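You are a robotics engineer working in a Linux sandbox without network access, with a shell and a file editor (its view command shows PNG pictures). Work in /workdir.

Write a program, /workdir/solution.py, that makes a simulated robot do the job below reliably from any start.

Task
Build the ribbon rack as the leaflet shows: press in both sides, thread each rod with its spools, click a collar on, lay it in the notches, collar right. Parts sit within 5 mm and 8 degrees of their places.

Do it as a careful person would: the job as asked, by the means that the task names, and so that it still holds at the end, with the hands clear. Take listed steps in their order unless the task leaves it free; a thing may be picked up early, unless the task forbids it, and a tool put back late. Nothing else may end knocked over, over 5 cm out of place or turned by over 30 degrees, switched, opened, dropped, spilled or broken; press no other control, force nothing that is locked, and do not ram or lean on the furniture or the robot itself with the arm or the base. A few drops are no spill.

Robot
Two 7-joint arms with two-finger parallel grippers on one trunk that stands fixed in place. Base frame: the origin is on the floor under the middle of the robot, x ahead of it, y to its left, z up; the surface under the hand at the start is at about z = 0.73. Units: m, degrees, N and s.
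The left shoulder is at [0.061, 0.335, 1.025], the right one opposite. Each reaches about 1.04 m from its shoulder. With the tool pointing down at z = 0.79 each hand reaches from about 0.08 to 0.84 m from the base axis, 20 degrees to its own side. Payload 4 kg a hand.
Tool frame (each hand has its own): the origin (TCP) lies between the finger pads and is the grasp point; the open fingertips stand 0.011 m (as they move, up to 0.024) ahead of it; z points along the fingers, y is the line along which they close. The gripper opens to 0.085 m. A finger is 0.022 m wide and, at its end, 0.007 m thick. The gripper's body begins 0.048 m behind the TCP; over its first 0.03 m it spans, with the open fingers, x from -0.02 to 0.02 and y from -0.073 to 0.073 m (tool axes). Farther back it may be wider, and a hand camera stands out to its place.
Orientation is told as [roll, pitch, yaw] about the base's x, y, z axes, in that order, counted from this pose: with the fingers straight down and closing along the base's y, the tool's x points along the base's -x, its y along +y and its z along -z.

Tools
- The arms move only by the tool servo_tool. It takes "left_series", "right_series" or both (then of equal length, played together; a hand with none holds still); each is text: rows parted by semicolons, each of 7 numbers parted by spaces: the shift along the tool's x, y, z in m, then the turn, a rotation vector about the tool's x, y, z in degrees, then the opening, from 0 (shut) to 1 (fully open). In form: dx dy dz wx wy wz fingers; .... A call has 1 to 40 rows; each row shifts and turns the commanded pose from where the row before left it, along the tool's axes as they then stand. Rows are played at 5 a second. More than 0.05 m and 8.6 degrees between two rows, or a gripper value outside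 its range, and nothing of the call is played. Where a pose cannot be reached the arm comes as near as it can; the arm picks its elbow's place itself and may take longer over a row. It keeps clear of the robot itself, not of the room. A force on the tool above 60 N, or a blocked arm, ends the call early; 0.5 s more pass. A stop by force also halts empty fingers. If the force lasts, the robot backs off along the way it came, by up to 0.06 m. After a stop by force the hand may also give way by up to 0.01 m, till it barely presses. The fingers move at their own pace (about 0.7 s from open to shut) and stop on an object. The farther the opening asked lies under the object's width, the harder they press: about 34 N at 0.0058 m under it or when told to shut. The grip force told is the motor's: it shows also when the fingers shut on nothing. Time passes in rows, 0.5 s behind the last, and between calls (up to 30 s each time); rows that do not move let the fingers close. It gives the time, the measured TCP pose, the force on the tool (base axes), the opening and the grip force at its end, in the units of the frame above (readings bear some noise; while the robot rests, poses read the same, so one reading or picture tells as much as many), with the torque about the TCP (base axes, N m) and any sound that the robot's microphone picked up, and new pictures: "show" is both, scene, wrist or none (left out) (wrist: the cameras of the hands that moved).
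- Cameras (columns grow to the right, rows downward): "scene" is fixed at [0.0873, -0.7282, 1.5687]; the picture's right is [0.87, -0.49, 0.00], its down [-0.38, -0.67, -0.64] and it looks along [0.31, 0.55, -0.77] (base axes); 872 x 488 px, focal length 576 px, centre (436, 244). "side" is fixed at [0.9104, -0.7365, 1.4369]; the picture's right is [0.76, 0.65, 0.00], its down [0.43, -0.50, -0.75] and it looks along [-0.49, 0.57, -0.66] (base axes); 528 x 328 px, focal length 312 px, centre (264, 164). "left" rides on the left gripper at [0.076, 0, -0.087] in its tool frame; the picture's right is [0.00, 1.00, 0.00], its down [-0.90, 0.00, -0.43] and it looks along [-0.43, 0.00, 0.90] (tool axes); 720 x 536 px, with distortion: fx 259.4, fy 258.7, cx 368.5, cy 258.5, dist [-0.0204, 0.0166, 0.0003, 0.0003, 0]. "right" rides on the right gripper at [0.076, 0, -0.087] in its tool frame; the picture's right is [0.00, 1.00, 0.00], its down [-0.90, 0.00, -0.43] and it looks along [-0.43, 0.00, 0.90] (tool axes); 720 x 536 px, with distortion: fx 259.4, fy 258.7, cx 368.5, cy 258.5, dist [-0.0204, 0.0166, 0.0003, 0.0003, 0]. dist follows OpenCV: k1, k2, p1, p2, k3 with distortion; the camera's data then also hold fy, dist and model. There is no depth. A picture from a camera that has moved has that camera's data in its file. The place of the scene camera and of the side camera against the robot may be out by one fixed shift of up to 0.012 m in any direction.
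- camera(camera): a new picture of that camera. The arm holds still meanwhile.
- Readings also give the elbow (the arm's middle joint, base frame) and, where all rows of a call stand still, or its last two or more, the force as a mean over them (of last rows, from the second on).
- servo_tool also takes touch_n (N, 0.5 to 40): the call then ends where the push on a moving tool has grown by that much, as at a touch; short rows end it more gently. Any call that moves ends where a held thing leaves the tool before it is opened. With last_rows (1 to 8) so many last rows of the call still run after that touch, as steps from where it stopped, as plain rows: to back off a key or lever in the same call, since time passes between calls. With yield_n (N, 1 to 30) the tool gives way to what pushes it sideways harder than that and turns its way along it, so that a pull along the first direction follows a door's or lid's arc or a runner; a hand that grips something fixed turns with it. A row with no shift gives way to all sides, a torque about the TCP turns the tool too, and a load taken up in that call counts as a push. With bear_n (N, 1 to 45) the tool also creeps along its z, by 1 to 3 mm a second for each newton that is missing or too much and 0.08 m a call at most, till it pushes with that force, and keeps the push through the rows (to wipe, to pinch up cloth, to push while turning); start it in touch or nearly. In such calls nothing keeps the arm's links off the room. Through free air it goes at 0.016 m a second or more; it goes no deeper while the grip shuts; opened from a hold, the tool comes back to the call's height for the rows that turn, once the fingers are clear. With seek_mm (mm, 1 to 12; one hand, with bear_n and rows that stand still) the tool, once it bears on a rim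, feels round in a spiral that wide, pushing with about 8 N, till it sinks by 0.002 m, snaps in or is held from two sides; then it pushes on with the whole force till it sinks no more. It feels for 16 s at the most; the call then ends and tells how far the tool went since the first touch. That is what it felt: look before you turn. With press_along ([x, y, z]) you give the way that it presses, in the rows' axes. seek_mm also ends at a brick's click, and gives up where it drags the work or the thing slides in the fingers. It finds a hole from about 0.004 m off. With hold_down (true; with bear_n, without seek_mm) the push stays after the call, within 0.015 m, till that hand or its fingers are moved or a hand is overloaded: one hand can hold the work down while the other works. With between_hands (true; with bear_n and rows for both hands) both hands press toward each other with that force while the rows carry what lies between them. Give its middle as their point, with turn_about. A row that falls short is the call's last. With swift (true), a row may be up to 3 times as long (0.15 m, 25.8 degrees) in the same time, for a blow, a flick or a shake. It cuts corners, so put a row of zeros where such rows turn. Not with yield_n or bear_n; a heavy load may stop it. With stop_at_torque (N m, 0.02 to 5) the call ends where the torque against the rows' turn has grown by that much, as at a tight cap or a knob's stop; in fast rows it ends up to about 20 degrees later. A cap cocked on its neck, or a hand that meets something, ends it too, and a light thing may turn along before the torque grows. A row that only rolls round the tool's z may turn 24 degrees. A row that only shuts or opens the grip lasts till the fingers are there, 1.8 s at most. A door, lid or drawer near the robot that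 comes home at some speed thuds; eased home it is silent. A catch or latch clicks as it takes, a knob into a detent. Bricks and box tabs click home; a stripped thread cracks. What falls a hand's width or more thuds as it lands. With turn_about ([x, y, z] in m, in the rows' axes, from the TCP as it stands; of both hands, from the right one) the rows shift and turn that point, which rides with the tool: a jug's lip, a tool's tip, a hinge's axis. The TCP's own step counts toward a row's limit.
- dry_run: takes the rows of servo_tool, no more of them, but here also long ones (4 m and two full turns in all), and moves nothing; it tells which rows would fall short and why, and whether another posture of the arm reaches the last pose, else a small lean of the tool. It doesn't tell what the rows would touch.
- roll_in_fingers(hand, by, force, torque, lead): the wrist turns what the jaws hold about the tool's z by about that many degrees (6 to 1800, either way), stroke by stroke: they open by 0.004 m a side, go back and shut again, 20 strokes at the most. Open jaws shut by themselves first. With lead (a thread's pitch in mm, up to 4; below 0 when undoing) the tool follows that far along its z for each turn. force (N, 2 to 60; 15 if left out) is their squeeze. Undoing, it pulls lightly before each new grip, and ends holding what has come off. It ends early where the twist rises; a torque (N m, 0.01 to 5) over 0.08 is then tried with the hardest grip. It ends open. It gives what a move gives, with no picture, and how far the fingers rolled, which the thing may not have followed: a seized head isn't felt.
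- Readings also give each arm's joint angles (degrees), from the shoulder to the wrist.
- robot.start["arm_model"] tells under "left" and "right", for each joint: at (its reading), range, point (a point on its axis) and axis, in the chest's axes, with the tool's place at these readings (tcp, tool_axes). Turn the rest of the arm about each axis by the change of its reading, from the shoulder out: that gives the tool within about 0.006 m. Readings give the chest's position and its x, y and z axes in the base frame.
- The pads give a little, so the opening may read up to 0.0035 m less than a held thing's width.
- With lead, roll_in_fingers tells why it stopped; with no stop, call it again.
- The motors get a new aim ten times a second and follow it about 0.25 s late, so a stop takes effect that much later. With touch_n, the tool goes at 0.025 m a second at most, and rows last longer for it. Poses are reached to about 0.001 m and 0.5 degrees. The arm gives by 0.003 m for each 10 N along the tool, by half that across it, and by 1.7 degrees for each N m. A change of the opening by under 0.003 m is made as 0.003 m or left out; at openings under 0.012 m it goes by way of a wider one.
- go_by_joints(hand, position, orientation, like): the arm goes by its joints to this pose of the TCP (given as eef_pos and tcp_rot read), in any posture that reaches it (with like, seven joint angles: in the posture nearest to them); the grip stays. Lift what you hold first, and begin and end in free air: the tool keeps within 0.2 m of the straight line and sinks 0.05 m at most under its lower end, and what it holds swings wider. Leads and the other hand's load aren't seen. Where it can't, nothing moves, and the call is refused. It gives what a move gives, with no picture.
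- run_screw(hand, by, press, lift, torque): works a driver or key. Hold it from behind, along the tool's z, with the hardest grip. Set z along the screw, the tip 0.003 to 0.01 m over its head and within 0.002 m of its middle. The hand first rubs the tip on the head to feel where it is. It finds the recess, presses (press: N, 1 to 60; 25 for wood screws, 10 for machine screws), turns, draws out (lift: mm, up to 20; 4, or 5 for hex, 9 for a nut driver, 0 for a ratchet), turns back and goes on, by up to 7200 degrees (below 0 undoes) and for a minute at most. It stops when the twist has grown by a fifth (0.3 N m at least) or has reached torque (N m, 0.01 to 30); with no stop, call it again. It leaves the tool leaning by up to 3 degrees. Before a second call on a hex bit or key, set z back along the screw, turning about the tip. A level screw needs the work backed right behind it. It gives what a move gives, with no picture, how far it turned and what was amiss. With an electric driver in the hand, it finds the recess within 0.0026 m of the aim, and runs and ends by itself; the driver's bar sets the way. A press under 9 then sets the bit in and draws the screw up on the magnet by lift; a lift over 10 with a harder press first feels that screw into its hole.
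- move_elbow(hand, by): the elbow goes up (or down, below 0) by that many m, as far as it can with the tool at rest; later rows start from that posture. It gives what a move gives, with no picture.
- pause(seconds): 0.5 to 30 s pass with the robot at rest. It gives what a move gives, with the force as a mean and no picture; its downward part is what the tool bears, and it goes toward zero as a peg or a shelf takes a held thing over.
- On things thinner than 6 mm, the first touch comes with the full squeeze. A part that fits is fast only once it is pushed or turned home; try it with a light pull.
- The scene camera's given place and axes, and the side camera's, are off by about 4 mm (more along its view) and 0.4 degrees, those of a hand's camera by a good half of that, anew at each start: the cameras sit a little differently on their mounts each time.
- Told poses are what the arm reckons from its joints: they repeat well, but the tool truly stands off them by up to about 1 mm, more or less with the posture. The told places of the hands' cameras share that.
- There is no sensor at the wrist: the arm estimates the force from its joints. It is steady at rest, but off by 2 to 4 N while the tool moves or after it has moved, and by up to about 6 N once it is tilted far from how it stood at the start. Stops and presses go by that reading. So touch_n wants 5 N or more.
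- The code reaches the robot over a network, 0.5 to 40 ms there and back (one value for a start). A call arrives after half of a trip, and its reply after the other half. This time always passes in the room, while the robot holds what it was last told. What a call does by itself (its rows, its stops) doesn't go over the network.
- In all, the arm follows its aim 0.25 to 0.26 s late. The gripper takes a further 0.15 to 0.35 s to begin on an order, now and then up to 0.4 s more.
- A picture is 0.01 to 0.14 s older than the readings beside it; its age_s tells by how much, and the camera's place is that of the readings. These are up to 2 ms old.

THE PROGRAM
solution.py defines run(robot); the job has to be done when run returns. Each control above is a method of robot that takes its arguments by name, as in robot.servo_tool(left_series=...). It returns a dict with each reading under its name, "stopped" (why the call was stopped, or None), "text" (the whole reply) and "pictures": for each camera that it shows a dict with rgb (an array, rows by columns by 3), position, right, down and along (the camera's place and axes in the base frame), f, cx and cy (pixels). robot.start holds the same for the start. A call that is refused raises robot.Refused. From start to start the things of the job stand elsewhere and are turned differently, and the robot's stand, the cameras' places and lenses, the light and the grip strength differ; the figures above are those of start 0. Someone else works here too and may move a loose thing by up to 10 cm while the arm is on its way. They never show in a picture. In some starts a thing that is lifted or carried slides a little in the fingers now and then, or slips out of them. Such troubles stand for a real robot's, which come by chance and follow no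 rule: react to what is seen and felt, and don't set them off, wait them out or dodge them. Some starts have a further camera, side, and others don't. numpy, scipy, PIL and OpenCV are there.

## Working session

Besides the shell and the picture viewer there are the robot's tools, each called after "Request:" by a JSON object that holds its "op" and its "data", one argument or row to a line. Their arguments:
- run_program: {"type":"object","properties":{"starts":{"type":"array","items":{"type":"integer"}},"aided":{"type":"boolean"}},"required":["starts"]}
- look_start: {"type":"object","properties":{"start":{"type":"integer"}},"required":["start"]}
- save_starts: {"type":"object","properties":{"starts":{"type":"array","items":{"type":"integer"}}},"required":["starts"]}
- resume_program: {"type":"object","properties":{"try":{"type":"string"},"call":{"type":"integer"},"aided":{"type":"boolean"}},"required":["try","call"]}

Start 0 reads:
time_s: 0.0
left_eef_pos: [0.5369, 0.0795, 0.9894]
left_tcp_rot: [0.0, 0.0, 0.0]
left_contact_force: [0.0, 0.0, 0.0]
left_ft_torque: [0.0, 0.0, 0.0]
left_finger_gap: 0.0853
left_finger_force: 0.1
left_joint angles: [14.8, 36.1, -24.0, 69.5, 14.2, 77.3, 142.2]
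left_elbow: [0.299, 0.2729, 1.3662]
right_eef_pos: [0.5148, -0.3589, 0.9969]
right_tcp_rot: [-0.1, -0.1, 0.1]
right_contact_force: [0.0, 0.0, 0.0]
right_ft_torque: [0.0, 0.0, 0.0]
right_finger_gap: 0.0853
right_finger_force: 0.1
right_joint angles: [30.1, 27.9, 52.2, 89.0, -22.5, 74.1, -154.8]
right_elbow: [0.2378, -0.2359, 1.3939]
chest position: [-0.0, 0.0, 1.0249]
chest axes: [[1.0, 0.0, 0.0], [0.0, 1.0, 0.0], [0.0, 0.0, 1.0]]
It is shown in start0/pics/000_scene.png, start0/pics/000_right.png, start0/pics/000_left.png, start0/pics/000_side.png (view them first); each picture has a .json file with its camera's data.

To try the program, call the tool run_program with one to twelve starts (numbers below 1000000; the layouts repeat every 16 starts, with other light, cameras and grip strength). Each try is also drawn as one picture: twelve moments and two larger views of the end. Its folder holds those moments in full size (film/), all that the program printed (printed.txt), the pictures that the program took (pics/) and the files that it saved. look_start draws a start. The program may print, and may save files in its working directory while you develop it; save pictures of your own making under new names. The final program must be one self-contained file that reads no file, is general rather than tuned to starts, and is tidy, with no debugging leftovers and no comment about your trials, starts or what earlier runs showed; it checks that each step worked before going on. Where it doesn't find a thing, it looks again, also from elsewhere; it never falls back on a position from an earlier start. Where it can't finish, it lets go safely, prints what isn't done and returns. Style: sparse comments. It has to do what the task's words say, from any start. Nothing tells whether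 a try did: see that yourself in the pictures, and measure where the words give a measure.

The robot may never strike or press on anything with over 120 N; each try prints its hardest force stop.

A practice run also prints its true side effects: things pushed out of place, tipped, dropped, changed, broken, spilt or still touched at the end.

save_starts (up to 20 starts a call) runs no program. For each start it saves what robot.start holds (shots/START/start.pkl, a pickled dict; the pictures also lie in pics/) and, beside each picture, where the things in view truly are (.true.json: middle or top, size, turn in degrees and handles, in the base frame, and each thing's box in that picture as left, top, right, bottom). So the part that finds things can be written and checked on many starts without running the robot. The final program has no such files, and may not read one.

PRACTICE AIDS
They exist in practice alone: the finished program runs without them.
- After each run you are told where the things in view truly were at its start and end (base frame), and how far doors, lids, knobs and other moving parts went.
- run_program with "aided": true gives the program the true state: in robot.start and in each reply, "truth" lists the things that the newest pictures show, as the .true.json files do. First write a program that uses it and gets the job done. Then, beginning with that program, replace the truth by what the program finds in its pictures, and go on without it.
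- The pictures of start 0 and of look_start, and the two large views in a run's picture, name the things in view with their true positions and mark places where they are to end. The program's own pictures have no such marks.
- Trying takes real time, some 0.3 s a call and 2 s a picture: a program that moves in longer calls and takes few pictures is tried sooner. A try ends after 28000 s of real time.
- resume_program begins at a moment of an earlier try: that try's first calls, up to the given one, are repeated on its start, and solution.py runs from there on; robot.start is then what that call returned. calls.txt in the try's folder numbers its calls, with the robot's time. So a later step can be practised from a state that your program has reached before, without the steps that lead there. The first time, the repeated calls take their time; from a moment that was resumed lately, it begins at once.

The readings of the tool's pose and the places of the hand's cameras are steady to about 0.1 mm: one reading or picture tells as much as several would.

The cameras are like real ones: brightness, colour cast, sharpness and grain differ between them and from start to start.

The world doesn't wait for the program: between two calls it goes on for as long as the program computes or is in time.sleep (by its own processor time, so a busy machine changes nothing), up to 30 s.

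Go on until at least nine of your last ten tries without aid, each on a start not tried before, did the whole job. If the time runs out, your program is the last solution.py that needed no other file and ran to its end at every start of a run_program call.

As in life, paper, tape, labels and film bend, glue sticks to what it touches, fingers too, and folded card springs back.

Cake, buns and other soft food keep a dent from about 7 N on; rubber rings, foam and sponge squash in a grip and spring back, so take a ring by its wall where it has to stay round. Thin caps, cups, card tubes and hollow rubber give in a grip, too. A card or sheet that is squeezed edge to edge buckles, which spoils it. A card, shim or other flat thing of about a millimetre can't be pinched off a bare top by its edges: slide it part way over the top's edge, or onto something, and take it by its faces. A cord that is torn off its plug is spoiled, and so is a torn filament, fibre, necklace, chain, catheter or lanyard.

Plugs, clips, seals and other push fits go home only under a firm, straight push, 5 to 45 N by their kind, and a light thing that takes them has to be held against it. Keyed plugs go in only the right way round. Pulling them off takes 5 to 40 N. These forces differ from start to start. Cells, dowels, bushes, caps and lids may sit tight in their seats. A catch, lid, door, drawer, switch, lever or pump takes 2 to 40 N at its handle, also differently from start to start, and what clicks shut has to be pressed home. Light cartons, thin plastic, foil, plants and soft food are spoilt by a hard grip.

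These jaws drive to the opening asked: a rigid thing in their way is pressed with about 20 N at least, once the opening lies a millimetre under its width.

```bash
cd /workdir; ls -laR . | head -50; for f in start0/pics/*.json; do echo $f; cat $f; echo; done; nproc; python3 -V
```

```text
.:
total 16
drwxr-xr-x  4 agent agent 4096 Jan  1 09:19 .
drwxr-xr-x 22 root  root  4096 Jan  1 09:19 ..
drwxr-xr-x  2 agent agent 4096 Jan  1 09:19 pics
drwxr-xr-x  3 agent agent 4096 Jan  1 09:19 start0

./pics:
total 8
drwxr-xr-x 2 agent agent 4096 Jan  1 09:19 .
drwxr-xr-x 4 agent agent 4096 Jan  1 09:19 ..

./start0:
total 12
drwxr-xr-x 3 agent agent 4096 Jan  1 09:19 .
drwxr-xr-x 4 agent agent 4096 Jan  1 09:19 ..
drwxr-xr-x 2 agent agent 4096 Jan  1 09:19 pics

./start0/pics:
total 1940
drwxr-xr-x 2 agent agent   4096 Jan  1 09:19 .
drwxr-xr-x 3 agent agent   4096 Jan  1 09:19 ..
-rw-r--r-- 1 agent agent    271 Jan  1  1970 000_left.json
-rw-r--r-- 1 agent agent 474824 Jan  1  1970 000_left.png
-rw-r--r-- 1 agent agent    274 Jan  1  1970 000_right.json
-rw-r--r-- 1 agent agent 560426 Jan  1  1970 000_right.png
-rw-r--r-- 1 agent agent    198 Jan  1  1970 000_scene.json
-rw-r--r-- 1 agent agent 646356 Jan  1  1970 000_scene.png
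-rw-r--r-- 1 agent agent    198 Jan  1  1970 000_side.json
-rw-r--r-- 1 agent agent 276748 Jan  1  1970 000_side.png
start0/pics/000_left.json
{"position": [0.4605, 0.0794, 1.0763], "right": [0.0005, 1.0, 0.0013], "down": [0.9036, -0.001, 0.4284], "along": [0.4284, 0.001, -0.9036], "f": 259.4, "cx": 368.5, "cy": 258.5, "fy": 258.7, "dist": [-0.0204, 0.0166, 0.0003, 0.0003, 0], "model": "radial", "age_s": 0.127}
start0/pics/000_right.json
{"position": [0.4393, -0.3592, 1.0835], "right": [-0.0019, 1.0, -0.0011], "down": [0.9024, 0.0023, 0.431], "along": [0.431, -0.0002, -0.9024], "f": 259.4, "cx": 368.5, "cy": 258.5, "fy": 258.7, "dist": [-0.0204, 0.0166, 0.0003, 0.0003, 0], "model": "radial", "age_s": 0.126}
start0/pics/000_scene.json
{"position": [0.0873, -0.7282, 1.5687], "right": [0.8691, -0.4946, 0.0], "down": [-0.3815, -0.6705, -0.6363], "along": [0.3147, 0.553, -0.7715], "f": 575.9, "cx": 436.0, "cy": 244.0, "age_s": 0.126}
start0/pics/000_side.json
{"position": [0.9104, -0.7365, 1.4369], "right": [0.7563, 0.6543, 0.0], "down": [0.4348, -0.5026, -0.7472], "along": [-0.4888, 0.5651, -0.6646], "f": 312.1, "cx": 264.0, "cy": 164.0, "age_s": 0.104}
2
Python 3.13.15
```

View /workdir/start0/pics/000_scene.png

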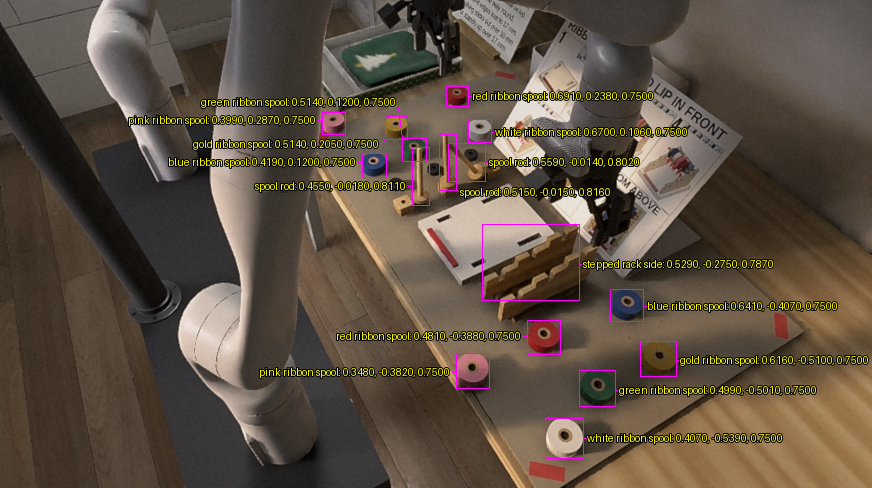

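View /workdir/start0/pics/000_right.png

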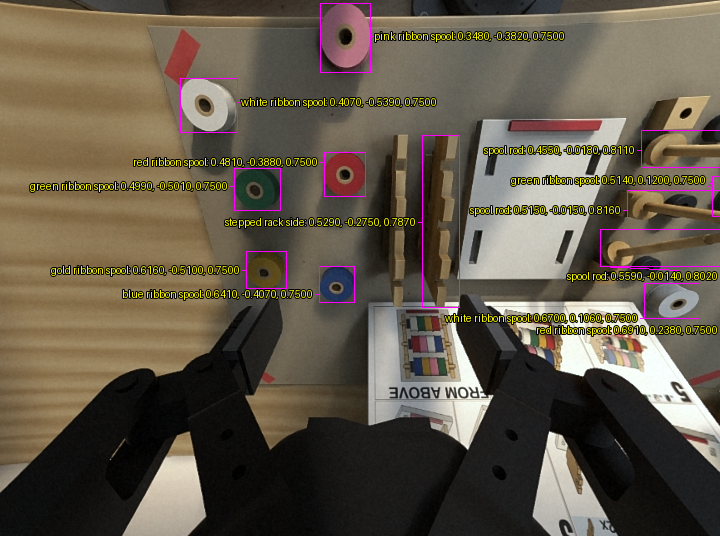

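View /workdir/start0/pics/000_left.png

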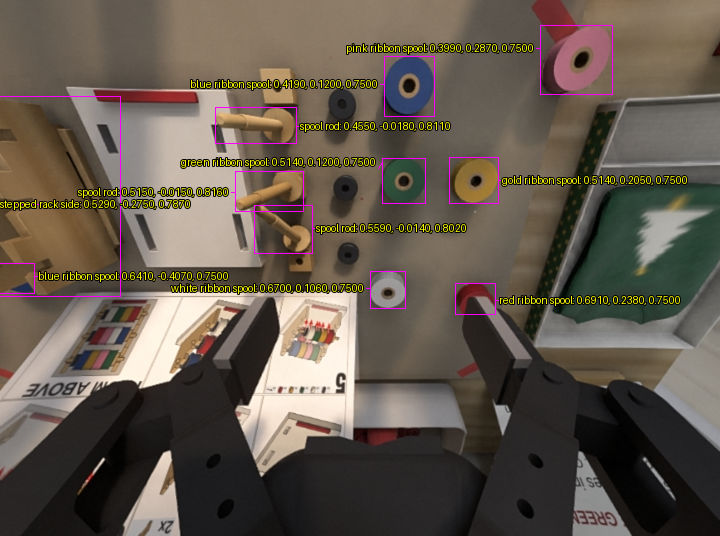

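View /workdir/start0/pics/000_side.png

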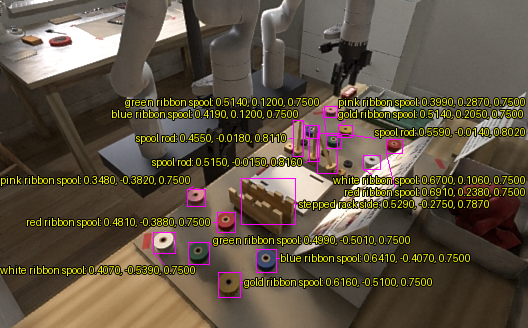

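Request:
{"op": "save_starts", "data": {
  "starts": [0,1,2,3,4,5,6,7,8,9,10,11,12,13,14,15]
}}

```text
shots/0: start.pkl, pics/000_scene.true.json, pics/000_right.true.json, pics/000_left.true.json, pics/000_side.true.json
shots/1: start.pkl, pics/000_scene.true.json, pics/000_right.true.json, pics/000_left.true.json, pics/000_side.true.json
shots/2: start.pkl, pics/000_scene.true.json, pics/000_right.true.json, pics/000_left.true.json, pics/000_side.true.json
shots/3: start.pkl, pics/000_scene.true.json, pics/000_right.true.json, pics/000_left.true.json, pics/000_side.true.json
shots/4: start.pkl, pics/000_scene.true.json, pics/000_right.true.json, pics/000_left.true.json, pics/000_side.true.json
shots/5: start.pkl, pics/000_scene.true.json, pics/000_right.true.json, pics/000_left.true.json, pics/000_side.true.json
shots/6: start.pkl, pics/000_scene.true.json, pics/000_right.true.json, pics/000_left.true.json, pics/000_side.true.json
shots/7: start.pkl, pics/000_scene.true.json, pics/000_right.true.json, pics/000_left.true.json, pics/000_side.true.json
shots/8: start.pkl, pics/000_scene.true.json, pics/000_right.true.json, pics/000_left.true.json, pics/000_side.true.json
shots/9: start.pkl, pics/000_scene.true.json, pics/000_right.true.json, pics/000_left.true.json, pics/000_side.true.json
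shots/10: start.pkl, pics/000_scene.true.json, pics/000_right.true.json, pics/000_left.true.json, pics/000_side.true.json
shots/11: start.pkl, pics/000_scene.true.json, pics/000_right.true.json, pics/000_left.true.json, pics/000_side.true.json
shots/12: start.pkl, pics/000_scene.true.json, pics/000_right.true.json, pics/000_left.true.json, pics/000_side.true.json
shots/13: start.pkl, pics/000_scene.true.json, pics/000_right.true.json, pics/000_left.true.json, pics/000_side.true.json
shots/14: start.pkl, pics/000_scene.true.json, pics/000_right.true.json, pics/000_left.true.json, pics/000_side.true.json
shots/15: start.pkl, pics/000_scene.true.json, pics/000_right.true.json, pics/000_left.true.json, pics/000_side.true.json
```

```bash
cd /workdir; ls -la shots/0 shots/0/pics; cat shots/0/pics/000_scene.true.json; echo; cat shots/0/pics/000_left.true.json; python3 -c "
import pickle
d=pickle.load(open('shots/0/start.pkl','rb'))
for k,v in d.items():
    if k=='pictures':
        for c,p in v.items(): print(c,{a:(b if a!='rgb' else b.shape) for a,b in p.items()})
    else: print(k,v)
"; pip list 2>/dev/null
```

```text
shots/0:
total 4036
drwxr-xr-x  3 agent agent    4096 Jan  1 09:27 .
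drwxr-xr-x 18 agent agent    4096 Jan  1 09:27 ..
drwxr-xr-x  2 agent agent    4096 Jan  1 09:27 pics
-rw-r--r--  1 agent agent 4116925 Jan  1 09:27 start.pkl

shots/0/pics:
total 1948
drwxr-xr-x 2 agent agent   4096 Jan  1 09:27 .
drwxr-xr-x 3 agent agent   4096 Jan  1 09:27 ..
-rw-r--r-- 1 agent agent    271 Jan  1  1970 000_left.json
-rw-r--r-- 1 agent agent 472455 Jan  1  1970 000_left.png
-rw-r--r-- 1 agent agent   2687 Jan  1  1970 000_left.true.json
-rw-r--r-- 1 agent agent    274 Jan  1  1970 000_right.json
-rw-r--r-- 1 agent agent 564986 Jan  1  1970 000_right.png
-rw-r--r-- 1 agent agent   2746 Jan  1  1970 000_right.true.json
-rw-r--r-- 1 agent agent    198 Jan  1  1970 000_scene.json
-rw-r--r-- 1 agent agent 646202 Jan  1  1970 000_scene.png
-rw-r--r-- 1 agent agent   2836 Jan  1  1970 000_scene.true.json
-rw-r--r-- 1 agent agent    198 Jan  1  1970 000_side.json
-rw-r--r-- 1 agent agent 262926 Jan  1  1970 000_side.png
-rw-r--r-- 1 agent agent   2837 Jan  1  1970 000_side.true.json
{"time_s": 0.0, "things": [{"name": "spool rod", "centre": [0.455, -0.018, 0.811], "size": [0.034, 0.034, 0.145], "yaw": 141.0, "tilt": 0, "foot_top_z": [0.739, 0.884], "box": [412, 147, 429, 205]}, {"name": "red ribbon spool", "centre": [0.481, -0.388, 0.75], "size": [0.05, 0.05, 0.022], "yaw": -80.0, "tilt": 0, "foot_top_z": [0.739, 0.761], "box": [527, 320, 560, 354]}, {"name": "gold ribbon spool", "centre": [0.514, 0.205, 0.75], "size": [0.05, 0.05, 0.022], "yaw": -90.0, "tilt": 0, "foot_top_z": [0.739, 0.761], "box": [385, 116, 407, 139]}, {"name": "green ribbon spool", "centre": [0.499, -0.501, 0.75], "size": [0.05, 0.05, 0.022], "yaw": -68.0, "tilt": 0, "foot_top_z": [0.739, 0.761], "box": [579, 370, 615, 406]}, {"name": "white ribbon spool", "centre": [0.67, 0.106, 0.75],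 "size": [0.05, 0.05, 0.022], "yaw": -86.0, "tilt": 0, "foot_top_z": [0.739, 0.761], "box": [468, 119, 491, 142]}, {"name": "spool rod", "centre": [0.515, -0.015, 0.816], "size": [0.034, 0.034, 0.145], "yaw": -90.0, "tilt": 4, "foot_top_z": [0.743, 0.89], "box": [439, 134, 456, 190]}, {"name": "blue ribbon spool", "centre": [0.419, 0.12, 0.75], "size": [0.05, 0.05, 0.022], "yaw": -90.0, "tilt": 0, "foot_top_z": [0.739, 0.761], "box": [362, 153, 386, 177]}, {"name": "white ribbon spool", "centre": [0.407, -0.539, 0.75], "size": [0.05, 0.05, 0.022], "yaw": 93.0, "tilt": 0, "foot_top_z": [0.739, 0.761], "box": [545, 418, 583, 458]}, {"name": "pink ribbon spool", "centre": [0.399, 0.287, 0.75], "size": [0.05, 0.05, 0.022], "yaw": 99.0, "tilt": 0, "foot_top_z": [0.739, 0.761], "box": [322, 112, 345, 134]}, {"name": "red ribbon spool", "centre": [0.691, 0.238, 0.75], "size": [0.05, 0.05, 0.022], "yaw": 144.0, "tilt": 0, "foot_top_z": [0.739, 0.761], "box": [446, 86, 468, 106]}, {"name": "spool rod", "centre": [0.559, -0.014, 0.802], "size": [0.034, 0.034, 0.145], "yaw": 135.0, "tilt": 33, "foot_top_z": [0.728, 0.875], "box": [448, 143, 485, 181]}, {"name": "green ribbon spool", "centre": [0.514, 0.12, 0.75], "size": [0.05, 0.05, 0.022], "yaw": -90.0, "tilt": 0, "foot_top_z": [0.739, 0.761], "box": [402, 138, 426, 161]}, {"name": "pink ribbon spool", "centre": [0.348, -0.382, 0.75], "size": [0.05, 0.05, 0.022], "yaw": 157.0, "tilt": 0, "foot_top_z": [0.739, 0.761], "box": [456, 353, 489, 388]}, {"name": "gold ribbon spool", "centre": [0.616, -0.51, 0.75], "size": [0.05, 0.05, 0.022], "yaw": -109.0, "tilt": 0, "foot_top_z": [0.739, 0.761], "box": [640, 341, 676, 376]}, {"name": "blue ribbon spool", "centre": [0.641, -0.407, 0.75], "size": [0.05, 0.05, 0.022], "yaw": 169.0, "tilt":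 0, "foot_top_z": [0.739, 0.761], "box": [610, 289, 643, 321]}, {"name": "stepped rack side", "centre": [0.529, -0.275, 0.787], "size": [0.01, 0.184, 0.097], "yaw": -90.0, "tilt": 0, "foot_top_z": [0.739, 0.836], "box": [482, 224, 579, 300]}]}
{"time_s": 0.0, "things": [{"name": "spool rod", "centre": [0.455, -0.018, 0.811], "size": [0.034, 0.034, 0.145], "yaw": 141.0, "tilt": 0, "foot_top_z": [0.739, 0.884], "box": [215, 107, 296, 143]}, {"name": "red ribbon spool", "centre": [0.481, -0.388, 0.75], "size": [0.05, 0.05, 0.022], "yaw": -80.0, "tilt": 0, "foot_top_z": [0.739, 0.761]}, {"name": "gold ribbon spool", "centre": [0.514, 0.205, 0.75], "size": [0.05, 0.05, 0.022], "yaw": -90.0, "tilt": 0, "foot_top_z": [0.739, 0.761], "box": [449, 157, 498, 203]}, {"name": "green ribbon spool", "centre": [0.499, -0.501, 0.75], "size": [0.05, 0.05, 0.022], "yaw": -68.0, "tilt": 0, "foot_top_z": [0.739, 0.761]}, {"name": "white ribbon spool", "centre": [0.67, 0.106, 0.75], "size": [0.05, 0.05, 0.022], "yaw": -86.0, "tilt": 0, "foot_top_z": [0.739, 0.761], "box": [370, 271, 405, 308]}, {"name": "spool rod", "centre": [0.515, -0.015, 0.816], "size": [0.034, 0.034, 0.145], "yaw": -90.0, "tilt": 4, "foot_top_z": [0.743, 0.89], "box": [235, 171, 303, 211]}, {"name": "blue ribbon spool", "centre": [0.419, 0.12, 0.75], "size": [0.05, 0.05, 0.022], "yaw": -90.0, "tilt": 0, "foot_top_z": [0.739, 0.761], "box": [384, 56, 434, 116]}, {"name": "white ribbon spool", "centre": [0.407, -0.539, 0.75], "size": [0.05, 0.05, 0.022], "yaw": 93.0, "tilt": 0, "foot_top_z": [0.739, 0.761]}, {"name": "pink ribbon spool", "centre": [0.399, 0.287, 0.75], "size": [0.05, 0.05, 0.022], "yaw": 99.0, "tilt": 0, "foot_top_z": [0.739, 0.761], "box": [540, 25, 612, 94]}, {"name": "red ribbon spool", "centre": [0.691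, 0.238, 0.75], "size": [0.05, 0.05, 0.022], "yaw": 144.0, "tilt": 0, "foot_top_z": [0.739, 0.761], "box": [455, 283, 495, 314]}, {"name": "spool rod", "centre": [0.559, -0.014, 0.802], "size": [0.034, 0.034, 0.145], "yaw": 135.0, "tilt": 33, "foot_top_z": [0.728, 0.875], "box": [254, 205, 312, 253]}, {"name": "green ribbon spool", "centre": [0.514, 0.12, 0.75], "size": [0.05, 0.05, 0.022], "yaw": -90.0, "tilt": 0, "foot_top_z": [0.739, 0.761], "box": [382, 158, 425, 203]}, {"name": "pink ribbon spool", "centre": [0.348, -0.382, 0.75], "size": [0.05, 0.05, 0.022], "yaw": 157.0, "tilt": 0, "foot_top_z": [0.739, 0.761]}, {"name": "gold ribbon spool", "centre": [0.616, -0.51, 0.75], "size": [0.05, 0.05, 0.022], "yaw": -109.0, "tilt": 0, "foot_top_z": [0.739, 0.761]}, {"name": "blue ribbon spool", "centre": [0.641, -0.407, 0.75], "size": [0.05, 0.05, 0.022], "yaw": 169.0, "tilt": 0, "foot_top_z": [0.739, 0.761], "box": [-13, 263, 34, 293]}, {"name": "stepped rack side", "centre": [0.529, -0.275, 0.787], "size": [0.01, 0.184, 0.097], "yaw": -90.0, "tilt": 0, "foot_top_z": [0.739, 0.836], "box": [-25, 96, 120, 296]}]}stopped None
text time_s: 0.0
left_eef_pos: [0.5369, 0.0795, 0.9894]
left_tcp_rot: [0.0, 0.0, 0.0]
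left_contact_force: [0.0, 0.0, 0.0]
left_ft_torque: [0.0, 0.0, 0.0]
left_finger_gap: 0.0853
left_finger_force: 0.1
left_joint angles: [14.8, 36.1, -24.0, 69.5, 14.2, 77.3, 142.2]
left_elbow: [0.299, 0.2729, 1.3662]
right_eef_pos: [0.5148, -0.3589, 0.9969]
right_tcp_rot: [-0.1, -0.1, 0.1]
right_contact_force: [0.0, 0.0, 0.0]
right_ft_torque: [0.0, 0.0, 0.0]
right_finger_gap: 0.0853
right_finger_force: 0.1
right_joint angles: [30.1, 27.9, 52.2, 89.0, -22.5, 74.1, -154.8]
right_elbow: [0.2378, -0.2359, 1.3939]
chest position: [-0.0, 0.0, 1.0249]
chest axes: [[1.0, 0.0, 0.0], [0.0, 1.0, 0.0], [0.0, 0.0, 1.0]]
time_s 0.0
left_eef_pos [0.5369, 0.0795, 0.9894]
left_tcp_rot [0.0, 0.0, 0.0]
left_contact_force [0.0, 0.0, 0.0]
left_ft_torque [0.0, 0.0, 0.0]
left_finger_gap 0.0853
left_finger_force 0.1
left_joint angles [14.8, 36.1, -24.0, 69.5, 14.2, 77.3, 142.2]
left_elbow [0.299, 0.2729, 1.3662]
right_eef_pos [0.5148, -0.3589, 0.9969]
right_tcp_rot [-0.1, -0.1, 0.1]
right_contact_force [0.0, 0.0, 0.0]
right_ft_torque [0.0, 0.0, 0.0]
right_finger_gap 0.0853
right_finger_force 0.1
right_joint angles [30.1, 27.9, 52.2, 89.0, -22.5, 74.1, -154.8]
right_elbow [0.2378, -0.2359, 1.3939]
chest position [-0.0, 0.0, 1.0249]
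chest axes [[1.0, 0.0, 0.0], [0.0, 1.0, 0.0], [0.0, 0.0, 1.0]]
scene {'position': array([ 0.0873, -0.7282,  1.5687]), 'right': array([ 0.8691, -0.4946,  0.    ]), 'down': array([-0.3815, -0.6705, -0.6363]), 'along': array([ 0.3147,  0.553 , -0.7715]), 'f': 575.9, 'cx': 436.0, 'cy': 244.0, 'age_s': 0.126, 'rgb': (488, 872, 3)}
right {'position': array([ 0.4393, -0.3592,  1.0835]), 'right': array([-0.0019,  1.    , -0.0011]), 'down': array([0.9024, 0.0023, 0.431 ]), 'along': array([ 4.310e-01, -2.000e-04, -9.024e-01]), 'f': 259.4, 'cx': 368.5, 'cy': 258.5, 'fy': 258.7, 'dist': array([-0.0204,  0.0166,  0.0003,  0.0003,  0.    ]), 'model': 'radial', 'age_s': 0.126, 'rgb': (536, 720, 3)}
left {'position': array([0.4605, 0.0794, 1.0763]), 'right': array([5.0e-04, 1.0e+00, 1.3e-03]), 'down': array([ 0.9036, -0.001 ,  0.4284]), 'along': array([ 0.4284,  0.001 , -0.9036]), 'f': 259.4, 'cx': 368.5, 'cy': 258.5, 'fy': 258.7, 'dist': array([-0.0204,  0.0166,  0.0003,  0.0003,  0.    ]), 'model': 'radial', 'age_s': 0.127, 'rgb': (536, 720, 3)}
side {'position': array([ 0.9104, -0.7365,  1.4369]), 'right': array([0.7563, 0.6543, 0.    ]), 'down': array([ 0.4348, -0.5026, -0.7472]), 'along': array([-0.4888,  0.5651, -0.6646]), 'f': 312.1, 'cx': 264.0, 'cy': 164.0, 'age_s': 0.104, 'rgb': (328, 528, 3)}
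arm_model {'left': {'at': [14.83, 36.06, -24.03, 69.47, 14.23, 77.34, 142.17], 'range': [[-175.0, 175.0], [-126.0, 126.0], [-175.0, 175.0], [2.0, 145.0], [-175.0, 175.0], [-117.0, 117.0], [-175.0, 175.0]], 'point': [[0.06, 0.33, -0.1284], [0.0614, 0.3352, 0.0], [0.1827, 0.3097, 0.1701], [0.2989, 0.2729, 0.3417], [0.456, 0.143, 0.2974], [0.5374, 0.0795, 0.2741], [0.5372, 0.0795, 0.1066]], 'axis': [[0.0, 0.0, -1.0], [0.2559, 0.9667, 0.0], [0.569, -0.1507, 0.8084], [0.552, 0.7986, -0.2397], [0.7703, -0.5985, -0.22], [0.6136, 0.7896, 0.0001], [-0.0006, 0.0006, -1.0]], 'slides': [False, False, False, False, False, False, False], 'tcp': [0.5371, 0.0796, -0.0354], 'tool_axes': [[-1.0, 0.0004, 0.0006], [0.0004, 1.0, 0.0006], [-0.0006, 0.0006, -1.0]]}, 'right': {'at': [30.07, 27.91, 52.2, 89.01, -22.55, 74.11, -154.8], 'range': [[-175.0, 175.0], [-126.0, 126.0], [-175.0, 175.0], [2.0, 145.0], [-175.0, 175.0], [-117.0, 117.0], [-175.0, 175.0]], 'point': [[0.06, -0.33, -0.1284], [0.0627, -0.3347, 0.0], [0.1511, -0.2908, 0.1859], [0.2382, -0.2359, 0.3695], [0.4218, -0.3154, 0.3105], [0.5141, -0.3585, 0.2817], [0.5145, -0.3586, 0.1143]], 'axis': [[0.0, 0.0, 1.0], [-0.501, 0.8655, 0.0], [-0.4051, -0.2345, -0.8837], [0.2972, 0.8803, -0.3698], [-0.8715, 0.4083, 0.2716], [0.4241, 0.9056, -0.0008], [-0.0017, 0.0017, 1.0]], 'slides': [False, False, False, False, False, False, False], 'tcp': [0.5148, -0.3589, -0.0278], 'tool_axes': [[-1.0, -0.0019, -0.0017], [-0.0019, 1.0, -0.0017], [0.0017, -0.0017, -1.0]]}}
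```

```bash
cd /workdir; mkdir -p v; python3 -c "
from PIL import Image
import numpy as np
for c in ['scene','left','right','side']:
    for k in range(0,16,4):
        ims=[Image.open(f'shots/{i}/pics/000_{c}.png') for i in range(k,k+4)]
        w,h=ims[0].size
        o=Image.new('RGB',(2*w,2*h))
        for j,m in enumerate(ims): o.paste(m,((j%2)*w,(j//2)*h))
        o.save(f'v/{c}_{k}.png')
"; python3 -c "import numpy, scipy, cv2, PIL; print(numpy.__version__, scipy.__version__, cv2.__version__, PIL.__version__)"; python3 -c "import matplotlib" ; python3 -c "import mujoco"; python3 -c "import torch"; python3 -c "import sklearn"; which gcc
```

```text
2.3.5 1.16.1 4.12.0 12.3.0Traceback (most recent call last):
  File "<string>", line 1, in <module>
    import matplotlib
ModuleNotFoundError: No module named 'matplotlib'
Traceback (most recent call last):
  File "<string>", line 1, in <module>
    import torch
ModuleNotFoundError: No module named 'torch'
Traceback (most recent call last):
  File "<string>", line 1, in <module>
    import sklearn
ModuleNotFoundError: No module named 'sklearn'
which: no gcc in (/usr/local/sbin:/usr/local/bin:/usr/sbin:/usr/bin:/sbin:/bin)
```

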